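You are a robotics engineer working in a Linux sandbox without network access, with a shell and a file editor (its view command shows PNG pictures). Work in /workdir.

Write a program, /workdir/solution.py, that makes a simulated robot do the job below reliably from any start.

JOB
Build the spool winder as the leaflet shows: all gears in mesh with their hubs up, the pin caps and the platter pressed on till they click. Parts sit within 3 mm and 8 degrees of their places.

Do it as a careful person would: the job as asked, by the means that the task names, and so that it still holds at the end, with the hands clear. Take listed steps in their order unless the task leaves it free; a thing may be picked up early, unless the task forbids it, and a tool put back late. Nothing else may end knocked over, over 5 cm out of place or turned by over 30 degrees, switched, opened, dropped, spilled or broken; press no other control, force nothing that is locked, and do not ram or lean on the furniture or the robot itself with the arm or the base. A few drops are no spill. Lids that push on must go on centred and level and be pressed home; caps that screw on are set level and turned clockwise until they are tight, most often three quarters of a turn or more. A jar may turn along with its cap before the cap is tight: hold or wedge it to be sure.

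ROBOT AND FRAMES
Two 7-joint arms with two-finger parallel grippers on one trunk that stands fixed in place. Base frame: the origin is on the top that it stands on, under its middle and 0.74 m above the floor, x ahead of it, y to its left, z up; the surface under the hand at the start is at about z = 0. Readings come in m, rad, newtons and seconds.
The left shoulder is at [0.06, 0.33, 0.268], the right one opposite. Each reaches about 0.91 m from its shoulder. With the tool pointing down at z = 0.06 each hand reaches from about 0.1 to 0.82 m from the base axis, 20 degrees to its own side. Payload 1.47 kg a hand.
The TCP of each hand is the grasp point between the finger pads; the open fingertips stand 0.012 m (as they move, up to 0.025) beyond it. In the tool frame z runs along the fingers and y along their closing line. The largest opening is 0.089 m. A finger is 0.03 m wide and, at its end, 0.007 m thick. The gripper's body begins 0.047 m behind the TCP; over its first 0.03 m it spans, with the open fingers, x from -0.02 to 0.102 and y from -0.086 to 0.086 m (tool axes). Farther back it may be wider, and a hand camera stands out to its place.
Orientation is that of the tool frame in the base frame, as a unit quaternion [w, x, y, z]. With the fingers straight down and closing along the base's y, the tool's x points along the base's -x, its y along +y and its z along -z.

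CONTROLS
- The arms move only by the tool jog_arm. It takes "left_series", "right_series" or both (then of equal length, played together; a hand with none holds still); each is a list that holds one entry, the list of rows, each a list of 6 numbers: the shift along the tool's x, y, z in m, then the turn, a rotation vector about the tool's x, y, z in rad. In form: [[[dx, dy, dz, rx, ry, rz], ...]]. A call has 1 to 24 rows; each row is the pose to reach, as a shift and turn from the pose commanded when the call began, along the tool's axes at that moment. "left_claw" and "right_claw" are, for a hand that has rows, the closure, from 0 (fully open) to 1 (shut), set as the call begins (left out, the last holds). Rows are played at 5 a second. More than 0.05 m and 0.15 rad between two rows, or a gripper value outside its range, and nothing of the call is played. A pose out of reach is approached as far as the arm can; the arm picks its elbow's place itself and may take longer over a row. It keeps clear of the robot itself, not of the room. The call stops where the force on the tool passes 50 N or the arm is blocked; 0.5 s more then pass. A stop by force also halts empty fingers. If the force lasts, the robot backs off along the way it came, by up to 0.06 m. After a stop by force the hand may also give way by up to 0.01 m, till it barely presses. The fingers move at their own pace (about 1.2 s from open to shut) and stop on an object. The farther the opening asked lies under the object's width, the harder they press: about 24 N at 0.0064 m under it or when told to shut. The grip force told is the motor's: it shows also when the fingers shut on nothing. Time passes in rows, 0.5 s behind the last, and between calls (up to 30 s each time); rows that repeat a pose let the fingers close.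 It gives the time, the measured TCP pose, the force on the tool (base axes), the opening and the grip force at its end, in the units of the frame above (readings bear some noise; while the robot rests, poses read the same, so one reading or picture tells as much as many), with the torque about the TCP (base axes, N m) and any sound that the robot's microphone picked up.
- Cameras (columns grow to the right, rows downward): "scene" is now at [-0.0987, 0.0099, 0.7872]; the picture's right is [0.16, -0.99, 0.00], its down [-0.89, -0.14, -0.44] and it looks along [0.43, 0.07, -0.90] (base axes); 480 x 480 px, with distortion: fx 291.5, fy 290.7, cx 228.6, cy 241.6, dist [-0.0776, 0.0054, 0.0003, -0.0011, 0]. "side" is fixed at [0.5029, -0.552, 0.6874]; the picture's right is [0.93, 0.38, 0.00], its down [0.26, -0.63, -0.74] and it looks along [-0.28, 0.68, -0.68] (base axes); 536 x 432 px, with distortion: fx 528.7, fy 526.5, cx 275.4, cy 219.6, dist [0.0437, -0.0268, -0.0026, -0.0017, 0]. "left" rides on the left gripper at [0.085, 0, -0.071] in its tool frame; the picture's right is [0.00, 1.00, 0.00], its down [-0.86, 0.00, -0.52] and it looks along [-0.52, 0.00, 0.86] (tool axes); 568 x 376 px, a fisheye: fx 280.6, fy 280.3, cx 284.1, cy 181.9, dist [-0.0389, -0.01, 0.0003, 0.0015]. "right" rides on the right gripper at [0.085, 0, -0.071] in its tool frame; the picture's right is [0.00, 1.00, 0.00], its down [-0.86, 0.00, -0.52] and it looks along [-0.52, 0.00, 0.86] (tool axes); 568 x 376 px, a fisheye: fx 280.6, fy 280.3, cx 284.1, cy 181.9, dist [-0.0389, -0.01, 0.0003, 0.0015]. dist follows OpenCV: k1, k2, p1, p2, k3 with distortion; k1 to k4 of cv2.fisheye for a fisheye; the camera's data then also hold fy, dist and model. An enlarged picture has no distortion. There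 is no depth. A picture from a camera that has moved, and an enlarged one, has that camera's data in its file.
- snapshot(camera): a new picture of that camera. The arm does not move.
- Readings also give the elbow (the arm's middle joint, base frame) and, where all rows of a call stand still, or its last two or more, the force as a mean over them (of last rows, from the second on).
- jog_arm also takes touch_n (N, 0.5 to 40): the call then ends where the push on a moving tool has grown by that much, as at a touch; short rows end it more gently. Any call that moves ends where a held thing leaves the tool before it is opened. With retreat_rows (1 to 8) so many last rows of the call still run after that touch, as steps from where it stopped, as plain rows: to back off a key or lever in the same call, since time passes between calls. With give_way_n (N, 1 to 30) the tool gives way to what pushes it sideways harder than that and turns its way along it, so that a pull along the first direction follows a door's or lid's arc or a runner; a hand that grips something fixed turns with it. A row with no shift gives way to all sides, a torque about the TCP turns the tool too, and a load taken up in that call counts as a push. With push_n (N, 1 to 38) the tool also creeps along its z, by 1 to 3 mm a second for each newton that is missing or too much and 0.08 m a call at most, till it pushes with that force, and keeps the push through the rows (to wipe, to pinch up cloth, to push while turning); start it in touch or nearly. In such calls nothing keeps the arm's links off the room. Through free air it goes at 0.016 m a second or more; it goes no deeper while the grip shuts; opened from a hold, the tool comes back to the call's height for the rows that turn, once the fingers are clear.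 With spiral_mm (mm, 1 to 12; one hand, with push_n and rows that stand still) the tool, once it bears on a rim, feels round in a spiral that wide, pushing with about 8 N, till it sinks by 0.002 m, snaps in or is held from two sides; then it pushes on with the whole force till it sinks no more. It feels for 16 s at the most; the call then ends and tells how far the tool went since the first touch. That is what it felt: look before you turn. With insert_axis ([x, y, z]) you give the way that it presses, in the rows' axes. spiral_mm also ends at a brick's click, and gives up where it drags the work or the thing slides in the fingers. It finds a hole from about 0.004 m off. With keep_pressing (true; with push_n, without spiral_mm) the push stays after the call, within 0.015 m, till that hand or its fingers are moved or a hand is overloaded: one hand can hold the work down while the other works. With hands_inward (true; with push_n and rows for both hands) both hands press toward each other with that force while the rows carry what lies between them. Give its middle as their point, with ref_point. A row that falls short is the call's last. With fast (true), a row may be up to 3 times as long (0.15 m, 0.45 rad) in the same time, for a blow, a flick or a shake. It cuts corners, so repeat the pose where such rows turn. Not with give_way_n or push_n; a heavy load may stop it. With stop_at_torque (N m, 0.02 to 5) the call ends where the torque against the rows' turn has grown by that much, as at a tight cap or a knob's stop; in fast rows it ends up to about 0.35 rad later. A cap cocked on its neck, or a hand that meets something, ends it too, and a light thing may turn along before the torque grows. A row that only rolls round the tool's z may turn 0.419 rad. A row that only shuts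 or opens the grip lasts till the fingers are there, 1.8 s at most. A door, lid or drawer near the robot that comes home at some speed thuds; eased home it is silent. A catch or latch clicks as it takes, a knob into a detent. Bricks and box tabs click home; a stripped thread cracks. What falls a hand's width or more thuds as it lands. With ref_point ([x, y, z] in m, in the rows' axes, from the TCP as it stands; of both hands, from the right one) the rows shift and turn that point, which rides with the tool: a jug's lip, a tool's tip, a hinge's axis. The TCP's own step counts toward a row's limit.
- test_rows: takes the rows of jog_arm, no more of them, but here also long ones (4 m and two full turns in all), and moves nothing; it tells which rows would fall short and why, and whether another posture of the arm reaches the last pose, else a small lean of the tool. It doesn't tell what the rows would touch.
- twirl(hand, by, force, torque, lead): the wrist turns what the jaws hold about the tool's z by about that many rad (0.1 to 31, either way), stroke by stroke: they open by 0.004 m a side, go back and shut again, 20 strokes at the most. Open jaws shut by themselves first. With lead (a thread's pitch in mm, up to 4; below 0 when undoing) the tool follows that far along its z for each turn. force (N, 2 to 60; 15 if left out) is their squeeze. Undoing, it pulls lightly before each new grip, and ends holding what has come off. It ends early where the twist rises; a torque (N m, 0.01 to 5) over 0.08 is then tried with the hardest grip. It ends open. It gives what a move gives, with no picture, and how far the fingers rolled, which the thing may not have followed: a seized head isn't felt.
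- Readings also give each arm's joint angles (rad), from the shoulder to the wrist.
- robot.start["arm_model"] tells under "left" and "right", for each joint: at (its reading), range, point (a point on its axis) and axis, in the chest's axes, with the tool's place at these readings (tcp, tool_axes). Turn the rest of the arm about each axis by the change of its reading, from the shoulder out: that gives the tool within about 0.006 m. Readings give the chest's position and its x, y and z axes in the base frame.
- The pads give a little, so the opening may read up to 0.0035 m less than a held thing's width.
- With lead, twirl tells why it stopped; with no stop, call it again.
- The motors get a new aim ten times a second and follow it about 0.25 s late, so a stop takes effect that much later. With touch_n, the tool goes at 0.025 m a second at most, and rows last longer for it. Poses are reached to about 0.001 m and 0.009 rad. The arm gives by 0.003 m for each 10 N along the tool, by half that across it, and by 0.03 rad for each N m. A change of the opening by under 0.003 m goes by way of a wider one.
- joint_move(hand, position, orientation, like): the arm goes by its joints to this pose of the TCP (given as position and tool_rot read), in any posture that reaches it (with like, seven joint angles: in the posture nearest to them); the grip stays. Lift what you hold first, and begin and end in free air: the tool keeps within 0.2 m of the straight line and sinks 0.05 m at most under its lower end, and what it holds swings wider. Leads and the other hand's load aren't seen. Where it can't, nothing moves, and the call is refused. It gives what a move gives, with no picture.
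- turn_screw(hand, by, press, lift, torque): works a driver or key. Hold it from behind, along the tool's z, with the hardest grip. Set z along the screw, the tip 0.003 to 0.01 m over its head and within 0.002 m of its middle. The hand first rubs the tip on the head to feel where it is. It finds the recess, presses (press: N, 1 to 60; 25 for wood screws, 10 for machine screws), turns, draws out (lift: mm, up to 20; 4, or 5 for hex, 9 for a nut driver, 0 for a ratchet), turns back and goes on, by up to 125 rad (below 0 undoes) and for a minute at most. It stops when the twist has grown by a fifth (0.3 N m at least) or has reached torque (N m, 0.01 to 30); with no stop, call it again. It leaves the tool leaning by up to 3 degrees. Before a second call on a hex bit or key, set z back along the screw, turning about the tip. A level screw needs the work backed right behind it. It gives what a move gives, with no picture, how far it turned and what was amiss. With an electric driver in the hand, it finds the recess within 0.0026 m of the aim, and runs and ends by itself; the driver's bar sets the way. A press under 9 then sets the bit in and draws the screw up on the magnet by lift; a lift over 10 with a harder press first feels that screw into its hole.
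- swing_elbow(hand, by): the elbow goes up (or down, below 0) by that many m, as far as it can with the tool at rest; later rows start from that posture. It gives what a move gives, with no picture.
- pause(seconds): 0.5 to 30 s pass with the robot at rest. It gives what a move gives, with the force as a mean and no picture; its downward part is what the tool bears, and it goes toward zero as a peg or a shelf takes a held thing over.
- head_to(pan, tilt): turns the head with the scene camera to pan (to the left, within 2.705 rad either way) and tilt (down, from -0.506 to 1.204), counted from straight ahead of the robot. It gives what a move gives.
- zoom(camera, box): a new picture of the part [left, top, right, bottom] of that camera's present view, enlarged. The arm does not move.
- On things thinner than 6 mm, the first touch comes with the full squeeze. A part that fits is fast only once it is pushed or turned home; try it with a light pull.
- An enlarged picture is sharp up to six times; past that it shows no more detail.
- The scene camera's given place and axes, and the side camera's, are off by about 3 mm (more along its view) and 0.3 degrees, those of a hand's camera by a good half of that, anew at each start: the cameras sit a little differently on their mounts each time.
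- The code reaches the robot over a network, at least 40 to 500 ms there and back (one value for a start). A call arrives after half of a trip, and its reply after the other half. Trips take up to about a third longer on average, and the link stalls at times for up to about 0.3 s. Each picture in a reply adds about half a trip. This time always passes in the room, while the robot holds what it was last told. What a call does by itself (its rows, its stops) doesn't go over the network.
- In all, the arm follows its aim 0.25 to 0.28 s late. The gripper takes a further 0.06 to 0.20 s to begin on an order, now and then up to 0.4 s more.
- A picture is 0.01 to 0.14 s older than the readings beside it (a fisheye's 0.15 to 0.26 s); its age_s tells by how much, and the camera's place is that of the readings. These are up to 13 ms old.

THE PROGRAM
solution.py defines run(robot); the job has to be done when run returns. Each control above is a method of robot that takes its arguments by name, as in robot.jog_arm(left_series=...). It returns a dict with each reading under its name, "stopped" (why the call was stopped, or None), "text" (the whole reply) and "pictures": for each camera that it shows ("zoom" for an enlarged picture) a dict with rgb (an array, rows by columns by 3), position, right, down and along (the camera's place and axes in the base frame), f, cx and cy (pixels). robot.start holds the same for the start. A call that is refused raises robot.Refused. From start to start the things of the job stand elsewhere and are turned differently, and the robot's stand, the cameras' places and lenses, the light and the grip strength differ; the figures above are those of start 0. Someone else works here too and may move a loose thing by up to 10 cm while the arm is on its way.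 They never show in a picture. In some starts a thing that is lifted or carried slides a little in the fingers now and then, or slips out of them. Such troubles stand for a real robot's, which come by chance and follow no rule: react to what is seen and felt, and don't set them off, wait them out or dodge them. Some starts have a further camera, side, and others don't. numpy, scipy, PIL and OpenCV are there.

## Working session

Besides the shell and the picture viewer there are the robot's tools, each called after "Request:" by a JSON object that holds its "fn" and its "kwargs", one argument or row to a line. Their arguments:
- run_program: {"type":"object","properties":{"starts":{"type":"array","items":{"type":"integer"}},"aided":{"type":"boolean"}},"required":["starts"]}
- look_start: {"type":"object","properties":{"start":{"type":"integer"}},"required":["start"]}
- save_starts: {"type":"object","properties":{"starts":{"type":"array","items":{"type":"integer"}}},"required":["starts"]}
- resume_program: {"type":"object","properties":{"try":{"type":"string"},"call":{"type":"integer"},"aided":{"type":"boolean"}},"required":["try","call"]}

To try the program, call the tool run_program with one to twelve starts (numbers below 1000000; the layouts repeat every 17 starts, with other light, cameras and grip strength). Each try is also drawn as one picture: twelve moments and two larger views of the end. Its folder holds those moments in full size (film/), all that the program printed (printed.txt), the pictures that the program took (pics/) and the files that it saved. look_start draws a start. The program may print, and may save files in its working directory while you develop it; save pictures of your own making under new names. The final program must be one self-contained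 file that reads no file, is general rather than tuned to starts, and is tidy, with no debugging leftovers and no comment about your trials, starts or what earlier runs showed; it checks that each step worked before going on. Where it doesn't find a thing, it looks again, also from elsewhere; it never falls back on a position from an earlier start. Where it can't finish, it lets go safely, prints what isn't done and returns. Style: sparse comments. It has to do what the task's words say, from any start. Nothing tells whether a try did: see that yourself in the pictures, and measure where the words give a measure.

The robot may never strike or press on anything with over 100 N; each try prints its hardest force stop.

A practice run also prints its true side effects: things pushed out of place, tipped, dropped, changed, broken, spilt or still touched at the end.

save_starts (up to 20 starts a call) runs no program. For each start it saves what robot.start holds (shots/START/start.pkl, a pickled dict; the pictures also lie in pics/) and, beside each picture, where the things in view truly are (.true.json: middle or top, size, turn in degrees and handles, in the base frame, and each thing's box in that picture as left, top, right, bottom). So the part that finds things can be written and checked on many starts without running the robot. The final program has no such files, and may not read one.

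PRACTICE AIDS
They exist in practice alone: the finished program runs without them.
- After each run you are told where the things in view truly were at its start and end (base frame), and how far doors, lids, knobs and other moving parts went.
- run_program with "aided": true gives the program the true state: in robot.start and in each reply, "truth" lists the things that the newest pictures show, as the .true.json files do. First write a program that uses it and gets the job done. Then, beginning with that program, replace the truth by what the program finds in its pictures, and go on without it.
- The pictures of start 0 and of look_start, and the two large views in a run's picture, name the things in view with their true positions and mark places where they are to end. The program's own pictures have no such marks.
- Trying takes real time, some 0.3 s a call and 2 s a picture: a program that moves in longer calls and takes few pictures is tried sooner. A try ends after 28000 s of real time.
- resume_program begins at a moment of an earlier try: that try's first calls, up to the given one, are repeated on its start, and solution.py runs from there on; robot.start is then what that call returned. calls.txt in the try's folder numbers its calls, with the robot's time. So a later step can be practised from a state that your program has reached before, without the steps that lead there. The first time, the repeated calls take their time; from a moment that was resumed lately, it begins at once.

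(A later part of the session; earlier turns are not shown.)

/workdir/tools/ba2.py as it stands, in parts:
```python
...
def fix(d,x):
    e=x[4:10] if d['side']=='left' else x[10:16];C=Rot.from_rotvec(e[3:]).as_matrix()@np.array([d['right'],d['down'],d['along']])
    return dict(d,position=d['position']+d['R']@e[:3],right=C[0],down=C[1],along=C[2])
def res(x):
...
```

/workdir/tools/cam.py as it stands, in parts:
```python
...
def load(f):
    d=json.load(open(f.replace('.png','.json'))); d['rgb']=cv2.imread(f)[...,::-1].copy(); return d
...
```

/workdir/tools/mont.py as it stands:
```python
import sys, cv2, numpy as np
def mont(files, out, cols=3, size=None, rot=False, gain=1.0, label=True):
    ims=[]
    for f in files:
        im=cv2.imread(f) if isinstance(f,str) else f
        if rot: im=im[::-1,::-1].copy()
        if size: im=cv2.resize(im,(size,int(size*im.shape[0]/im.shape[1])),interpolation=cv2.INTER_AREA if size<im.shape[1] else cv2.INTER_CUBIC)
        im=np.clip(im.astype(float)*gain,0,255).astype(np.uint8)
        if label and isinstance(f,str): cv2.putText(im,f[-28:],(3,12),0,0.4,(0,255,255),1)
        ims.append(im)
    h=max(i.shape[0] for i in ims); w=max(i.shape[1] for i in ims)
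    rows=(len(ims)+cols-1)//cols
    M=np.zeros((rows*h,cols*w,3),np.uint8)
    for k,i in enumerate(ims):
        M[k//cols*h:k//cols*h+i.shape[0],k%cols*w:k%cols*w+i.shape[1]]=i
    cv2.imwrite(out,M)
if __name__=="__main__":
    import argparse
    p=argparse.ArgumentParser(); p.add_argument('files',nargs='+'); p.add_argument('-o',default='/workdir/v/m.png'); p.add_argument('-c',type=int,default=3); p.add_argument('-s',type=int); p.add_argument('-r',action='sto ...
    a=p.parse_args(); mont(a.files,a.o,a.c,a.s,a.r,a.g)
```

View /workdir/v/a.png

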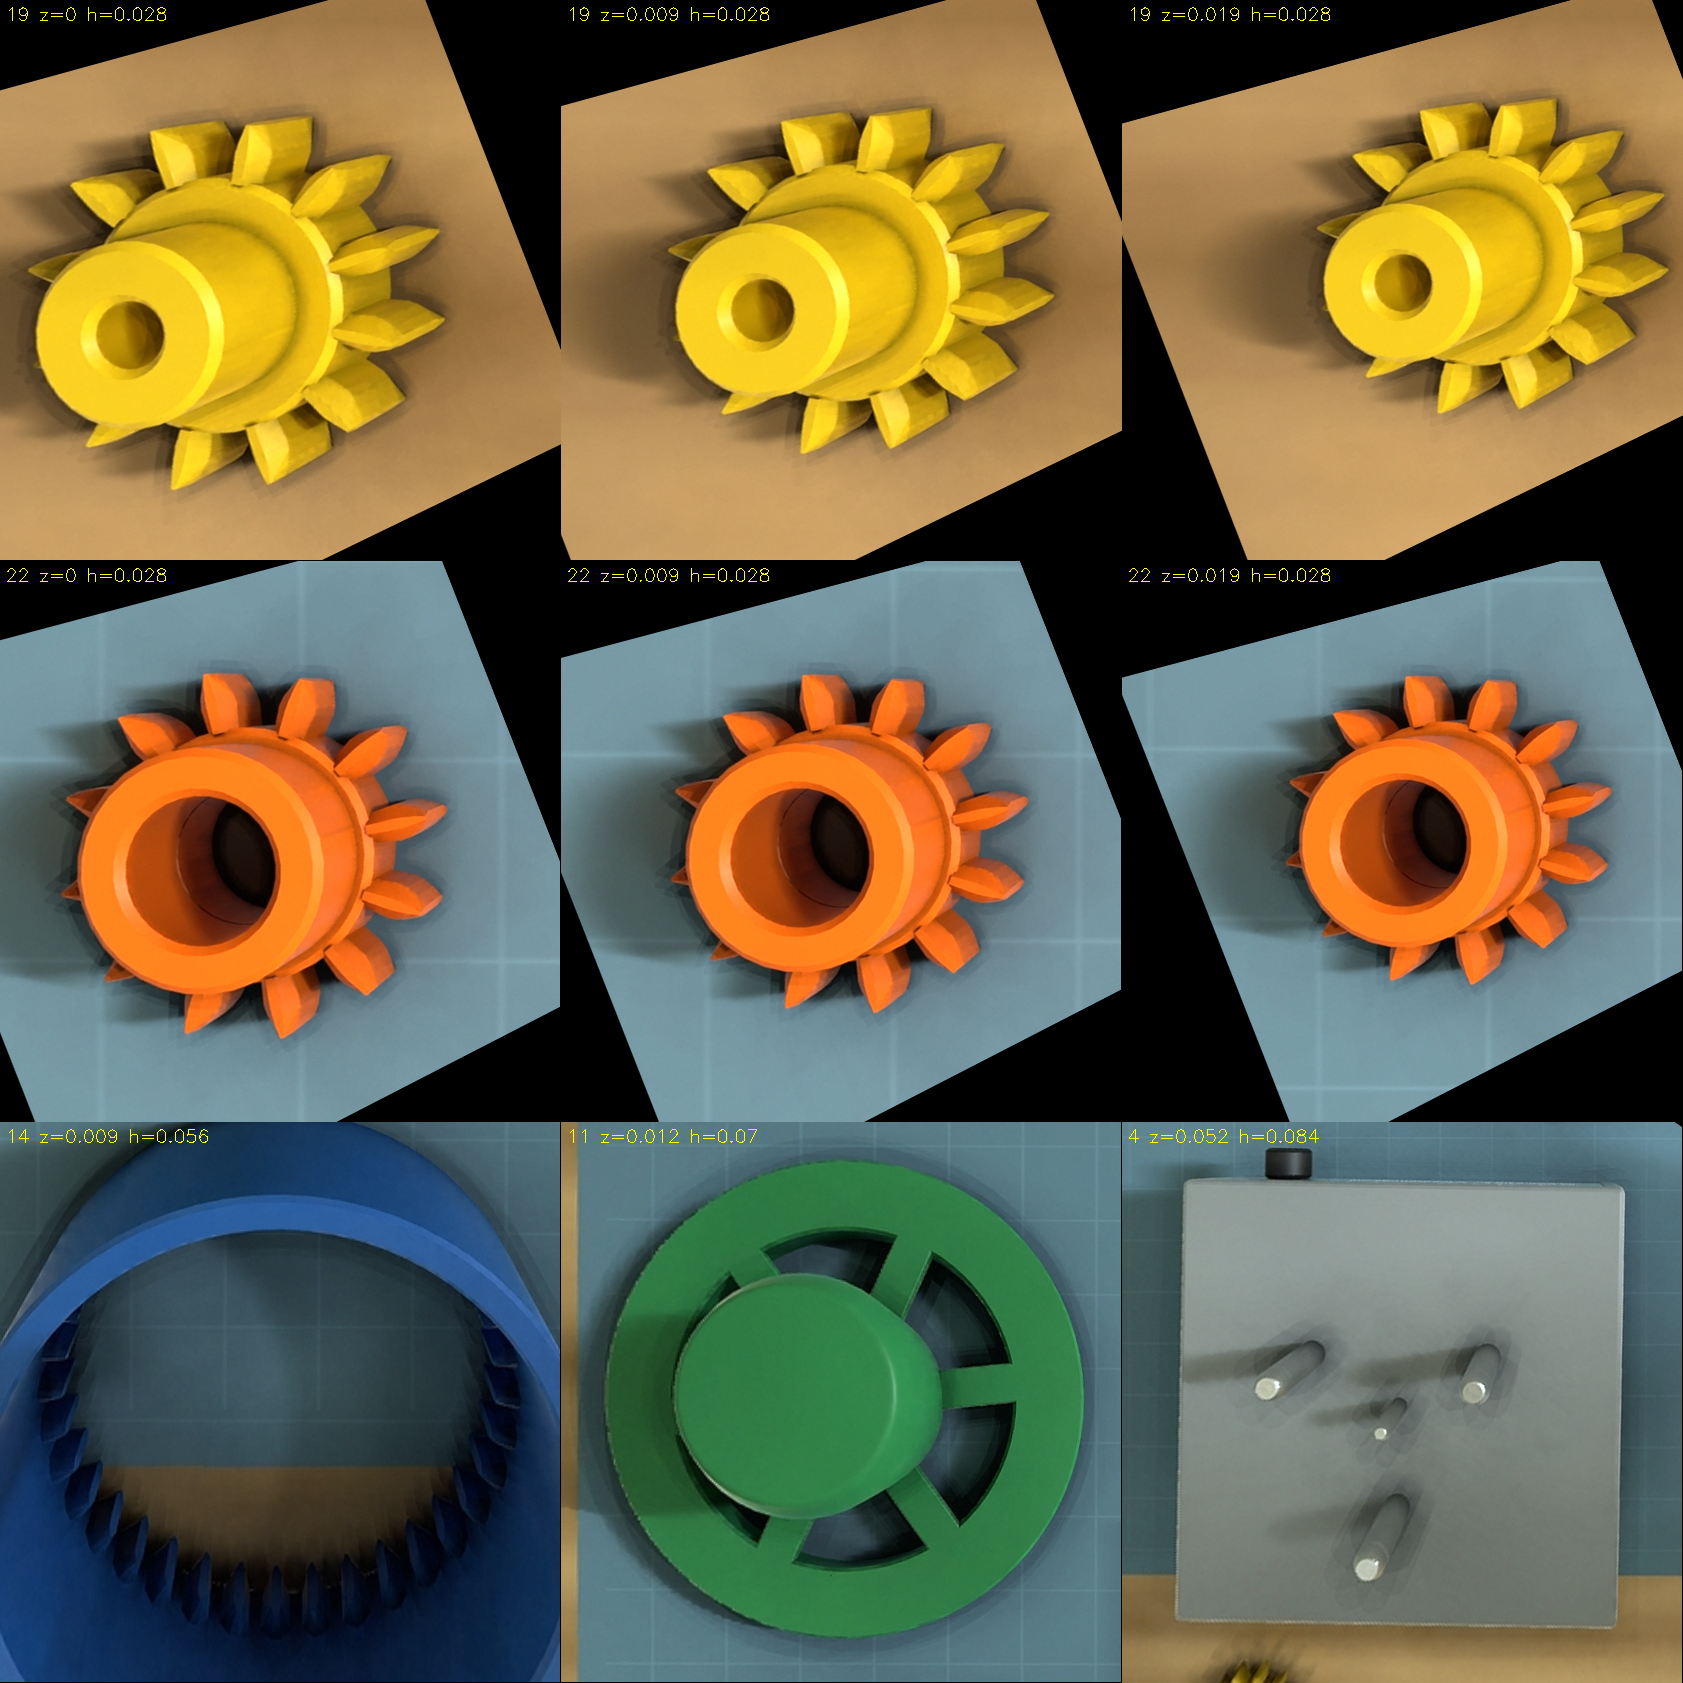

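```bash
cd /workdir; mkdir -p src
cat > src/00_head.py <<'EOF'
"""Builds the spool winder: sun gear, bushes, planets, pin caps, ring gear, platter."""

from itertools import product

import cv2
import numpy as np
from scipy.spatial import ConvexHull
from scipy.spatial.transform import Rotation

MM = 0.001
X, Y, Z = np.eye(3)


class Trouble(Exception):
    """A step did not work."""


# ---------------------------------------------------------------- poses (4 x 4)


def wrap(angle, period=2 * np.pi):
    return (angle + period / 2) % period - period / 2


def norm(v):
    return np.linalg.norm(v, axis=-1)


def heading(angle):
    return np.stack([np.cos(angle), np.sin(angle), np.zeros_like(angle)], -1)


def bearing(v):
    return np.arctan2(v[..., 1], v[..., 0])


def shift(v):
    pose = np.eye(4)
    pose[:3, 3] = v
    return pose


def turn(rotvec):
    pose = np.eye(4)
    pose[:3, :3] = cv2.Rodrigues(np.asarray(rotvec, float))[0]
    return pose


def turn_about(point, rotvec):
    return shift(point) @ turn(rotvec) @ shift(-point)


def inverse(pose):
    out = np.eye(4)
    out[:3, :3] = pose[:3, :3].T
    out[:3, 3] = -pose[:3, 3] @ pose[:3, :3]
    return out


def apply(pose, points):
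    return points @ pose[:3, :3].T + pose[:3, 3]


def origin(pose):
    return pose[:3, 3].copy()


def rotvec_of(pose):
    return Rotation.from_matrix(pose[:3, :3]).as_rotvec()


def yaw_of(pose):
    return bearing(pose[:3, 0])


def tilt_of(pose):
    return np.arccos(np.clip(pose[2, 2], -1, 1))


def upright(point, yaw=0.0):
    return shift(point) @ turn(Z * yaw)


def downward(point, yaw, pitch=0.0):
    """Tool pose with the fingers down and the hand camera on the side that yaw points to."""
    return upright(point, yaw) @ turn(X * np.pi) @ turn(Y * pitch)


EOF
cat > src/10_shapes.py <<'EOF'
# ---------------------------------------------------------------- shapes (given in mm)


def along_line(a, b, step):
    n = max(1, round(norm(b - a) / step))
    points = a + np.outer((np.arange(n) + 0.5) / n, b - a)
    return np.hstack([points, np.tile((b - a) / norm(b - a), (n, 1))])


class Lathe:
    """A turned solid, from its (radius, height) outline."""

    CELL = 0.1 * MM

    def __init__(self, outline, centre=(0, 0, 0)):
        self.outline = np.array(outline) * MM
        self.centre = np.array(centre, float)
        cells = np.round(self.outline / self.CELL).astype(np.int32)
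        section = np.zeros(cells.max(0)[::-1] + 3, np.uint8)
        self.section = cv2.erode(cv2.fillPoly(section, [cells], 1), np.ones((3, 3))) > 0
        self.section[0] = False

    def edges(self, eye, step):
        eye, found = eye - self.centre, []
        for (r, z), (r1, z1) in zip(self.outline, np.roll(self.outline, -1, 0)):
            if r > 0:
                a = np.linspace(0, 2 * np.pi, max(16, round(2 * np.pi * r / step)), endpoint=False)
                found.append(np.hstack([heading(a) * r + Z * z, heading(a + np.pi / 2)]))
            if z1 > z and r > 0:
                cos = (r + (r1 - r) * (eye[2] - z) / (z1 - z)) / (norm(eye[:2]) + 1e-9)
                for side in (1, -1) if abs(cos) < 1 else ():
                    out = heading(bearing(eye) + side * np.arccos(cos))
                    found.append(along_line(out * r + Z * z, out * r1 + Z * z1, step))
        return np.vstack(found) + np.r_[self.centre, 0, 0, 0]

    def contains(self, points):
        points = (points - self.centre) / self.CELL
        row = np.clip(points[:, 2] + 0.5, 0, self.section.shape[0] - 1)
        column = np.minimum(np.hypot(points[:, 0], points[:, 1]) + 0.5, self.section.shape[1] - 1)
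        return self.section[row.astype(int), column.astype(int)]


class Block:
    """A convex solid, repeated count times round the z axis."""

    def __init__(self, corners, count=1):
        hull = ConvexHull(np.array(list(corners)) * MM)
        self.planes, self.pitch = np.unique(hull.equations.round(6), axis=0), 2 * np.pi / count
        sharp = [
            hull.points[np.intersect1d(hull.simplices[i], hull.simplices[j])]
            for i, neighbours in enumerate(hull.neighbors)
            for j in neighbours
            if i < j and hull.equations[i, :3] @ hull.equations[j, :3] < 0.8
        ]
        self.lines = [apply(turn(Z * k * self.pitch), line) for k in range(count) for line in sharp]
        self.samples = {}

    def edges(self, _eye, step):
        if step not in self.samples:
            self.samples[step] = np.vstack([along_line(a, b, step) for a, b in self.lines])
        return self.samples[step]

    def contains(self, points):
        folded = heading(wrap(bearing(points), self.pitch)) * norm(points[:, :2])[:, None] + points * Z
        return (folded @ self.planes[:, :3].T + self.planes[:, 3] < -0.05 * MM).all(1)


class Shape:
    """A rigid thing that stands on z = 0 and looks the same after a turn by pitch."""

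    def __init__(self, name, pieces, radius, height, count=0):
        self.name, self.pieces, self.radius, self.height = name, pieces, radius * MM, height * MM
        self.pitch = 2 * np.pi / count if count else 0.0
        self.middle = Z * self.height / 2
        self.reach = np.hypot(self.radius, self.height / 2)

    def edges(self, pose, eye, screens=()):
        """Points and tangents, in the shape's frame, of the edges that show from eye."""
        local = apply(inverse(pose), eye)
        edges = np.vstack([piece.edges(local, min(self.radius / 12, 2.5 * MM)) for piece in self.pieces])
        for shape, at in [(self, pose), *screens]:
            edges = edges[~shape.hides(at, apply(pose, edges[:, :3]), eye)]
        return edges

    def hides(self, pose, points, eye):
        points, eye = apply(inverse(pose), points), apply(inverse(pose), eye)
        rays = (eye - points) / norm(eye - points)[:, None]
        nearest = ((self.middle - points) * rays).sum(1)
        hidden = norm(points + rays * np.maximum(nearest, 0)[:, None] - self.middle) < self.reach
        depth = np.maximum(nearest[hidden, None] - self.reach, 0.3 * MM) + 2 * self.reach * np.linspace(0, 1, 60) ** 1.5
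        probes = (points[hidden, None] + rays[hidden, None] * depth[..., None]).reshape(-1, 3)
        inside = (probes[:, 2] > 0) & (probes[:, 2] < self.height) & (norm(probes[:, :2]) < self.radius)
        inside[inside] = np.any([piece.contains(probes[inside]) for piece in self.pieces], 0)
        hidden[hidden] = inside.reshape(depth.shape).any(1)
        return hidden


def tube(bore, radius, low, high, bevel):
    return Lathe([(bore, low), (radius, low), (radius, high - bevel), (radius - bevel, high),
                  (bore + bevel, high), (bore, high - bevel)])


def teeth(flank, count, eaves=6.6, ridge=9):
    """Teeth with a roof-shaped top, from the (radius, half width) points of a flank."""
    corners = [(r, side * w, z) for r, w in flank for side in (1, -1) for z in (0, eaves)]
    return Block(corners + [(flank[0][0], 0, ridge), (flank[-1][0], 0, ridge)], count)


EOF
cat > src/20_fit.py <<'EOF'
# ---------------------------------------------------------------- fitting shapes to pictures


class View:
    """An enlarged picture; mount is the camera's error (shift, turn) in its own axes."""

    def __init__(self, picture, mount=np.zeros(6), screens=()):
        self.rgb, self.mount, self.screens = np.asarray(picture["rgb"]), mount, list(screens)
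        self.focal, self.centre = picture["f"], np.array([picture["cx"], picture["cy"]])
        self.told = camera_pose(picture)
        self.log = np.log(self.rgb.astype(np.float32) + 12)
        self.slopes = {}

    @property
    def pose(self):
        return self.told @ shift(self.mount[:3]) @ turn(self.mount[3:])

    def project(self, points):
        local = apply(inverse(self.pose), points)
        return local[..., :2] / np.maximum(local[..., 2:], MM) * self.focal + self.centre

    def on_level(self, pixels, z):
        """Where the rays through these pixels meet the height z."""
        flat = (np.asarray(pixels, float) - self.centre) / self.focal
        rays = np.concatenate([flat, np.ones_like(flat[..., :1])], -1) @ self.pose[:3, :3].T
        return origin(self.pose) + rays * (z - self.pose[2, 3]) / np.minimum(rays[..., 2:], -1e-3)

    def shows(self, pixels, border=4):
        return ((pixels > border) & (pixels < np.array(self.rgb.shape[1::-1]) - 1 - border)).all(-1)

    def pixel_size(self, point):
        return max(apply(inverse(self.pose), point)[2], 0.02) / self.focal

    def slope(self, blur):
        """Colour gradient along columns and rows, scaled to the height of a step edge."""
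        if blur not in self.slopes:
            smooth = cv2.GaussianBlur(self.log, (0, 0), blur)
            self.slopes[blur] = [cv2.Sobel(smooth, -1, *d, scale=0.31 * np.hypot(blur, 1)) for d in ((1, 0), (0, 1))]
        return self.slopes[blur]

    def outline(self, shape, pose):
        """The visible edge points of a shape, with their pixels and their normals in the picture."""
        edges = shape.edges(pose, origin(self.pose), [s for s in self.screens if not same_thing(s, shape, pose)])
        pixels = self.project(apply(pose, edges[:, :3]))
        ahead = self.project(apply(pose, edges[:, :3] + 0.1 * MM * edges[:, 3:])) - pixels
        normals = ahead[:, ::-1] * [1, -1] / (norm(ahead)[:, None] + 1e-12)
        seen = self.shows(pixels)
        return edges[seen, :3], pixels[seen], normals[seen]


def same_thing(screen, shape, pose):
    return screen[0] is shape and norm(origin(screen[1]) - origin(pose)) < 1.4 * shape.radius


def camera_pose(picture):
    pose = shift(picture["position"])
    pose[:3, :3] = Rotation.from_matrix(np.array([picture[k] for k in ("right", "down", "along")]).T).as_matrix()
    return pose


def sample(image, pixels):
    return cv2.remap(image, pixels.astype(np.float32), None, cv2.INTER_LINEAR)


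def search(view, shape, pose, span, swing=0.0, ways=(X, Y)):
    """The pose within span along two ways, and within swing about its axis, whose outline fits best."""
    size = view.pixel_size(origin(pose))
    blur = round(max(1.2, span / size / 10), 1)
    gx, gy = view.slope(blur)
    power = (gx * gx + gy * gy).sum(2) + CONTRAST**2
    lie = np.dstack([(gx * gx - gy * gy).sum(2) / power, 2 * (gx * gy).sum(2) / power])
    steps = np.linspace(-span, span, 2 * int(np.ceil(span / size / blur)) + 1)
    moves = np.array(list(product(steps, steps)))
    turns = int(min(8, np.ceil(swing * shape.radius / size / blur / 1.5)))
    best = (-1, pose)
    for angle in np.linspace(-swing, swing, 2 * turns + 1):
        trial = pose @ turn(Z * angle)
        points, pixels, normals = view.outline(shape, trial)
        if len(points) < 20:
            continue
        flow = np.array([view.project(apply(trial, points) + way * MM) - pixels for way in ways]) / MM
        seen = sample(lie, pixels + np.tensordot(moves, flow, 1))
        wanted = np.stack([normals[:, 0] ** 2 - normals[:, 1] ** 2, 2 * normals.prod(1)], 1)
        scores = seen.reshape(len(moves), -1) @ wanted.ravel().astype(np.float32) / len(points)
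        if scores.max() > best[0]:
            best = (scores.max(), shift(moves[scores.argmax()] @ np.array(ways)) @ trial)
    if blur > 2.5:
        return search(view, shape, best[1], 2 * blur * size, min(swing, 3 * blur * size / shape.radius), ways)
    return best[1]


def match_edges(view, shape, pose, reach):
    """Pairs each outline point with the picture's nearest edge; the weights tell how clear that is."""
    points, pixels, normals = view.outline(shape, pose)
    if len(points) < 20:
        return points, pixels, normals, np.zeros(len(points))
    offsets = np.arange(-reach - 0.5, reach + 1, 0.5)
    gx, gy = (sample(g, pixels[:, None] + normals[:, None] * offsets[:, None]) for g in view.slope(1.0))
    nx, ny = normals.T[:, :, None, None]
    across, along = norm(gx * nx + gy * ny), norm(gx * ny - gy * nx)[:, 1:-1]
    before, here, after = across[:, :-2], across[:, 1:-1], across[:, 2:]
    clear = np.maximum(here**2 - 4 * along**2, 0) / (here**2 + CONTRAST**2) * (here >= before) * (here > after)
    peak = offsets[1:-1] + 0.25 * np.clip((after - before) / np.maximum(2 * here - before - after, 1e-6), -1, 1)
    pick = np.arange(len(points)), (clear * np.exp(-1.5 * (peak / reach) ** 2)).argmax(1)
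    return points, pixels + normals * peak[pick][:, None], normals, clear[pick]


def refine(views, shape, pose, freedoms, calibrate=False):
    """Least-squares fit along freedoms, rows of (shift, turn) as large as they may be expected to be.

    Returns the pose and the share of the outline that lies on edges. With calibrate, the mount
    that the views share is fitted too.
    """
    freedoms, pivot, mount = np.array(freedoms), apply(pose, shape.middle), views[0].mount
    count = len(freedoms)
    x = np.r_[np.zeros(count), mount / MOUNT_SPREAD if calibrate else []]

    def posed(x):
        if calibrate:
            mount[:] = x[count:] * MOUNT_SPREAD
        move = x[:count] @ freedoms
        return shift(move[:3]) @ turn_about(pivot, move[3:]) @ pose

    def misses(x, matches):
        at = posed(x)
        return np.concatenate([((view.project(apply(at, points)) - pixels) * normals).sum(1)
                               for view, (points, pixels, normals, _) in zip(views, matches)])

    for reach in (4, 3, 2, 2):
        matches = [match_edges(view, shape, posed(x), reach) for view in views]
        clear = np.concatenate([match[3] for match in matches])
        for _ in range(3):
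            miss = misses(x, matches)
            slopes = np.array([misses(x + 0.01 * unit, matches) - miss for unit in np.eye(len(x))]) / 0.01
            weighted = slopes * clear / (1 + (3 * miss / reach) ** 2) / 10
            x = x - np.linalg.solve(weighted @ slopes.T + np.eye(len(x)), weighted @ miss + x)
    quality = (clear * np.exp(-0.5 * (misses(x, matches) / 1.2) ** 2)).sum() / max(len(clear), 20)
    return posed(x), quality


def sliding(shape, spread=3 * MM):
    """The freedoms of a thing that rests on something level."""
    spin = [np.r_[0, 0, 0, Z * spread / shape.radius]] if shape.pitch else []
    return [np.r_[X * spread, 0, 0, 0], np.r_[Y * spread, 0, 0, 0], *spin]


def locate(view, shape, pose, span, swing=None):
    """Finds a resting thing near a pose; returns its pose and the quality of the fit."""
    pose = search(view, shape, pose, span, shape.pitch / 2 if swing is None else swing)
    return refine([view], shape, pose, sliding(shape))


EOF
cat > tools/dims.py <<'EOF'
import pickle,sys,time
exec(open('/workdir/src/00_head.py').read()+open('/workdir/src/10_shapes.py').read()+open('/workdir/src/20_fit.py').read())
from mont import mont
np.set_printoptions(precision=2,suppress=True,linewidth=170)
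CONTRAST=.1; MOUNT_SPREAD=np.array([.002]*3+[.003]*3)
L=pickle.load(open('/workdir/v/cal5.pkl','rb'))
def gear(d): 
    c=[(r,s*w,z) for r,w in [(10.5,d['w0']),(d['r1'],d['w1']),(d['r2'],d['w2'])] for s in(1,-1) for z in (0,d['eav'])]+[(10.5,0,d['rid']),(d['r3'],0,d['rid'])]
    return Shape('g',[tube(d['bore'],d['hub'],d['bh'],d['h'],d['bev']),Lathe([(d['hub'],0),(d['body'],0),(d['body'],d['bh']-d['bev']),(d['body']-d['bev'],d['bh']),(d['hub'],d['bh'])]),Block(c,12)],18,20,12)
G=dict(w0=1,r1=13.5,w1=1.5,r2=17,w2=.25,r3=16.5,eav=7,rid=9,bh=9,h=19,bev=.7,body=11.4)
def base(d):
    pins=[Lathe([(0,d['z']),(d['pr'],d['z']),(d['pr'],d['pz']),(d['tr'],d['tz']),(0,d['tz'])],heading(a)*.03) for a in np.radians([60,180,300])]
    sh=Lathe([(0,d['z']),(d['sr'],d['z']),(d['sr'],d['sz']),(d['str'],d['stz']),(0,d['stz'])])
    return Shape('b',[Block(product((-d['x'],d['x']),(-d['y'],d['y']),(d['z']-.7,d['z']))),sh,*pins],94,82,1)
M={'sun':(gear,dict(G,bore=2.7,hub=8),[19,20],(.171,.241)),
 'planet':(gear,dict(G,bore=6,hub=10),[21,22,23],(.342,-.147)),
 'bush':(lambda d:Shape('b',[tube(d['bore'],d['r'],d['lo'],d['h'],d['bev'])],6,21),dict(bore=4.2,r=5.75,h=20,bev=.5,lo=.3),[24,25,26],(.316,.031)),
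 'cap':(lambda d:Shape('c',[Lathe([(0,0),(d['r'],0),(d['r'],d['g']),(d['r'],d['z1']),(d['r1'],d['h']),(0,d['h'])])],9.3,13),dict(r=9,g=7.5,z1=11,r1=8,h=12),[27,28,29],(.409,-.145)),
 'ring':(lambda d:Shape('r',[Lathe([(d['ri'],0),(d['r'],0),(d['r'],d['z1']),(d['r1'],d['h']),(d['r2'],d['h']),(d['ri'],d['z2'])]),teeth([(d['t0'],d['w0']),(d['ri']+.3,d['w1'])],36,d['eav'],d['rid'])],55,35,36),dict(ri=49,r=53.5,z1=33,r1=52.5,h=34,r2=50,z2=33,t0=43,w0=.6,w1=2,eav=7,rid=9),[14],(.243,.399)),
 'platter':(lambda d:Shape('p',[Lathe([(d['ri'],d['z0']),(d['r'],d['z0']),(d['r'],d['z1']),(d['ri'],d['z1'])]),Lathe([(0,d['z1']),(d['hub'],d['z1']),(d['hub'],d['z2']),(d['top'],d['h']),(0,d['h'])]),Block(product((20,45),(-d['w'],d['w']),(d['z0'],d['z1'])),6)],62,49,6),dict(ri=43.5,r=61,z0=5,z1=8,hub=25,z2=40,top=22,h=48,w=5),[10,11,12],(.402,.396)),
 'base':(base,dict(z=52,x=66,y=66,pr=4,pz=78,tr=2.7,tz=81,sr=2.5,sz=70,str=1.4,stz=72),[0,2,3,4,5,6,7,8,9],(.31,.1713))}
ims=[]
for name in sys.argv[1:]:
    mk,d,idx,c=M[name];V=[View(L[i]) for i in idx];sh=mk(d)
    t=time.time();pose,q=locate(V[0],sh,upright([*c,0],-.019),.004,.02 if name=='base' else None);print(name,origin(pose)*1e3,np.degrees(yaw_of(pose)),q,time.time()-t)
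    poses=[locate(v,sh,pose,.001,0)[0] for v in V]
    def score(d):
        sh=mk(d);s=0
        for v,p in zip(V,poses):
            P,px,n=v.outline(sh,p);gx,gy=(sample(g,px[:,None])[:,0] for g in v.slope(1.0));a=norm(gx*n[:,:1]+gy*n[:,1:]);s+=np.sqrt(a).mean()
        return s
    for st in(1,.5,.5,.25,.25,.1,.1):
        b=score(d)
        for k in d:
            if k in('h','tz') or (st>.4 and name in('bush','sun','planet','cap') and k in('bev','w2','bore','r','lo')): continue
            for sg in(1,-1):
                e=dict(d);e[k]=round(e[k]+sg*st,2)
                if e[k]<=0: continue
                s=score(e)
                if s>b:b,d=s,e;break
        sh=mk(d);pose,q=refine(V,sh,pose,sliding(sh)+[np.r_[0,0,.001,0,0,0]]);R=[refine([v],sh,pose,sliding(sh,.0003)) for v in V];poses=[r[0] for r in R]
    print(d,origin(pose)*1e3,[(origin(r[0])[:2]*1e3,round(float(r[1]),2)) for r in R])
    for v,p in list(zip(V,poses))[:3]:
        a=cv2.resize(v.rgb[...,::-1],None,fx=1,fy=1).copy()
        for u in v.outline(sh,p)[1]: a[int(u[1]+.5),int(u[0]+.5)]=(255,0,255)
        ims.append(a)
mont(ims,'/workdir/v/a.png',3,gain=1.3)
EOF
cd tools; time python3 dims.py sun planet bush cap ring
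```

```text
sun [170.57 241.52   0.  ] -9.614975054470216 0.3868519274187343 0.5908634662628174
{'w0': 2.4, 'r1': 15.3, 'w1': 1.5, 'r2': 17.15, 'w2': 0.5, 'r3': 17.4, 'eav': 7, 'rid': 8.9, 'bh': 9.9, 'h': 19, 'bev': 0.7, 'body': 11.4, 'bore': 2.85, 'hub': 8} [170.5  241.69  -0.21] [(array([170.49, 241.69]), 0.5), (array([170.9 , 241.82]), 0.38)]
planet [ 341.8 -146.2    0. ] 11.974553258195003 0.26372821280554304 0.5030665397644043
{'w0': 1, 'r1': 14.75, 'w1': 1.3, 'r2': 17.3, 'w2': 0.45, 'r3': 17.25, 'eav': 7.45, 'rid': 9.25, 'bh': 8.85, 'h': 19, 'bev': 0.7, 'body': 11.85, 'bore': 6.35, 'hub': 10.5} [ 341.73 -146.75   -0.01] [(array([ 341.48, -146.59]), 0.58), (array([ 341.74, -146.75]), 0.62), (array([ 342.03, -146.68]), 0.53)]
bush [315.05  30.9    0.  ] -1.088619810748564 0.4523539627831468 0.07090997695922852
{'bore': 4.4, 'r': 5.95, 'h': 20, 'bev': 0.4, 'lo': 0.4} [315.5   31.25  -0.13] [(array([315.58,  31.15]), 0.24), (array([315.51,  31.26]), 0.69), (array([315.46,  31.22]), 0.59)]
cap [ 407.8  -144.38    0.  ] -1.088619810748564 0.5417797743082482 0.07069063186645508
{'r': 9, 'g': 8.75, 'z1': 10.75, 'r1': 8, 'h': 12} [ 407.78 -144.42   -0.  ] [(array([ 407.85, -144.52]), 0.72), (array([ 407.75, -144.41]), 0.74), (array([ 407.76, -144.38]), 0.63)]
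ring [244.35 399.49   0.  ] -1.2504176919276278 0.3426562936933625 0.4529407024383545
{'ri': 47.9, 'r': 53.6, 'z1': 34, 'r1': 53.6, 'h': 34, 'r2': 47.9, 'z2': 34, 't0': 43.15, 'w0': 1.2, 'w1': 2.15, 'eav': 8.2, 'rid': 10.75} [244.59 399.22   0.03] [(array([244.59, 399.22]), 0.68)]
real	0m22.844s
user	0m41.364s
sys	0m0.249s
```

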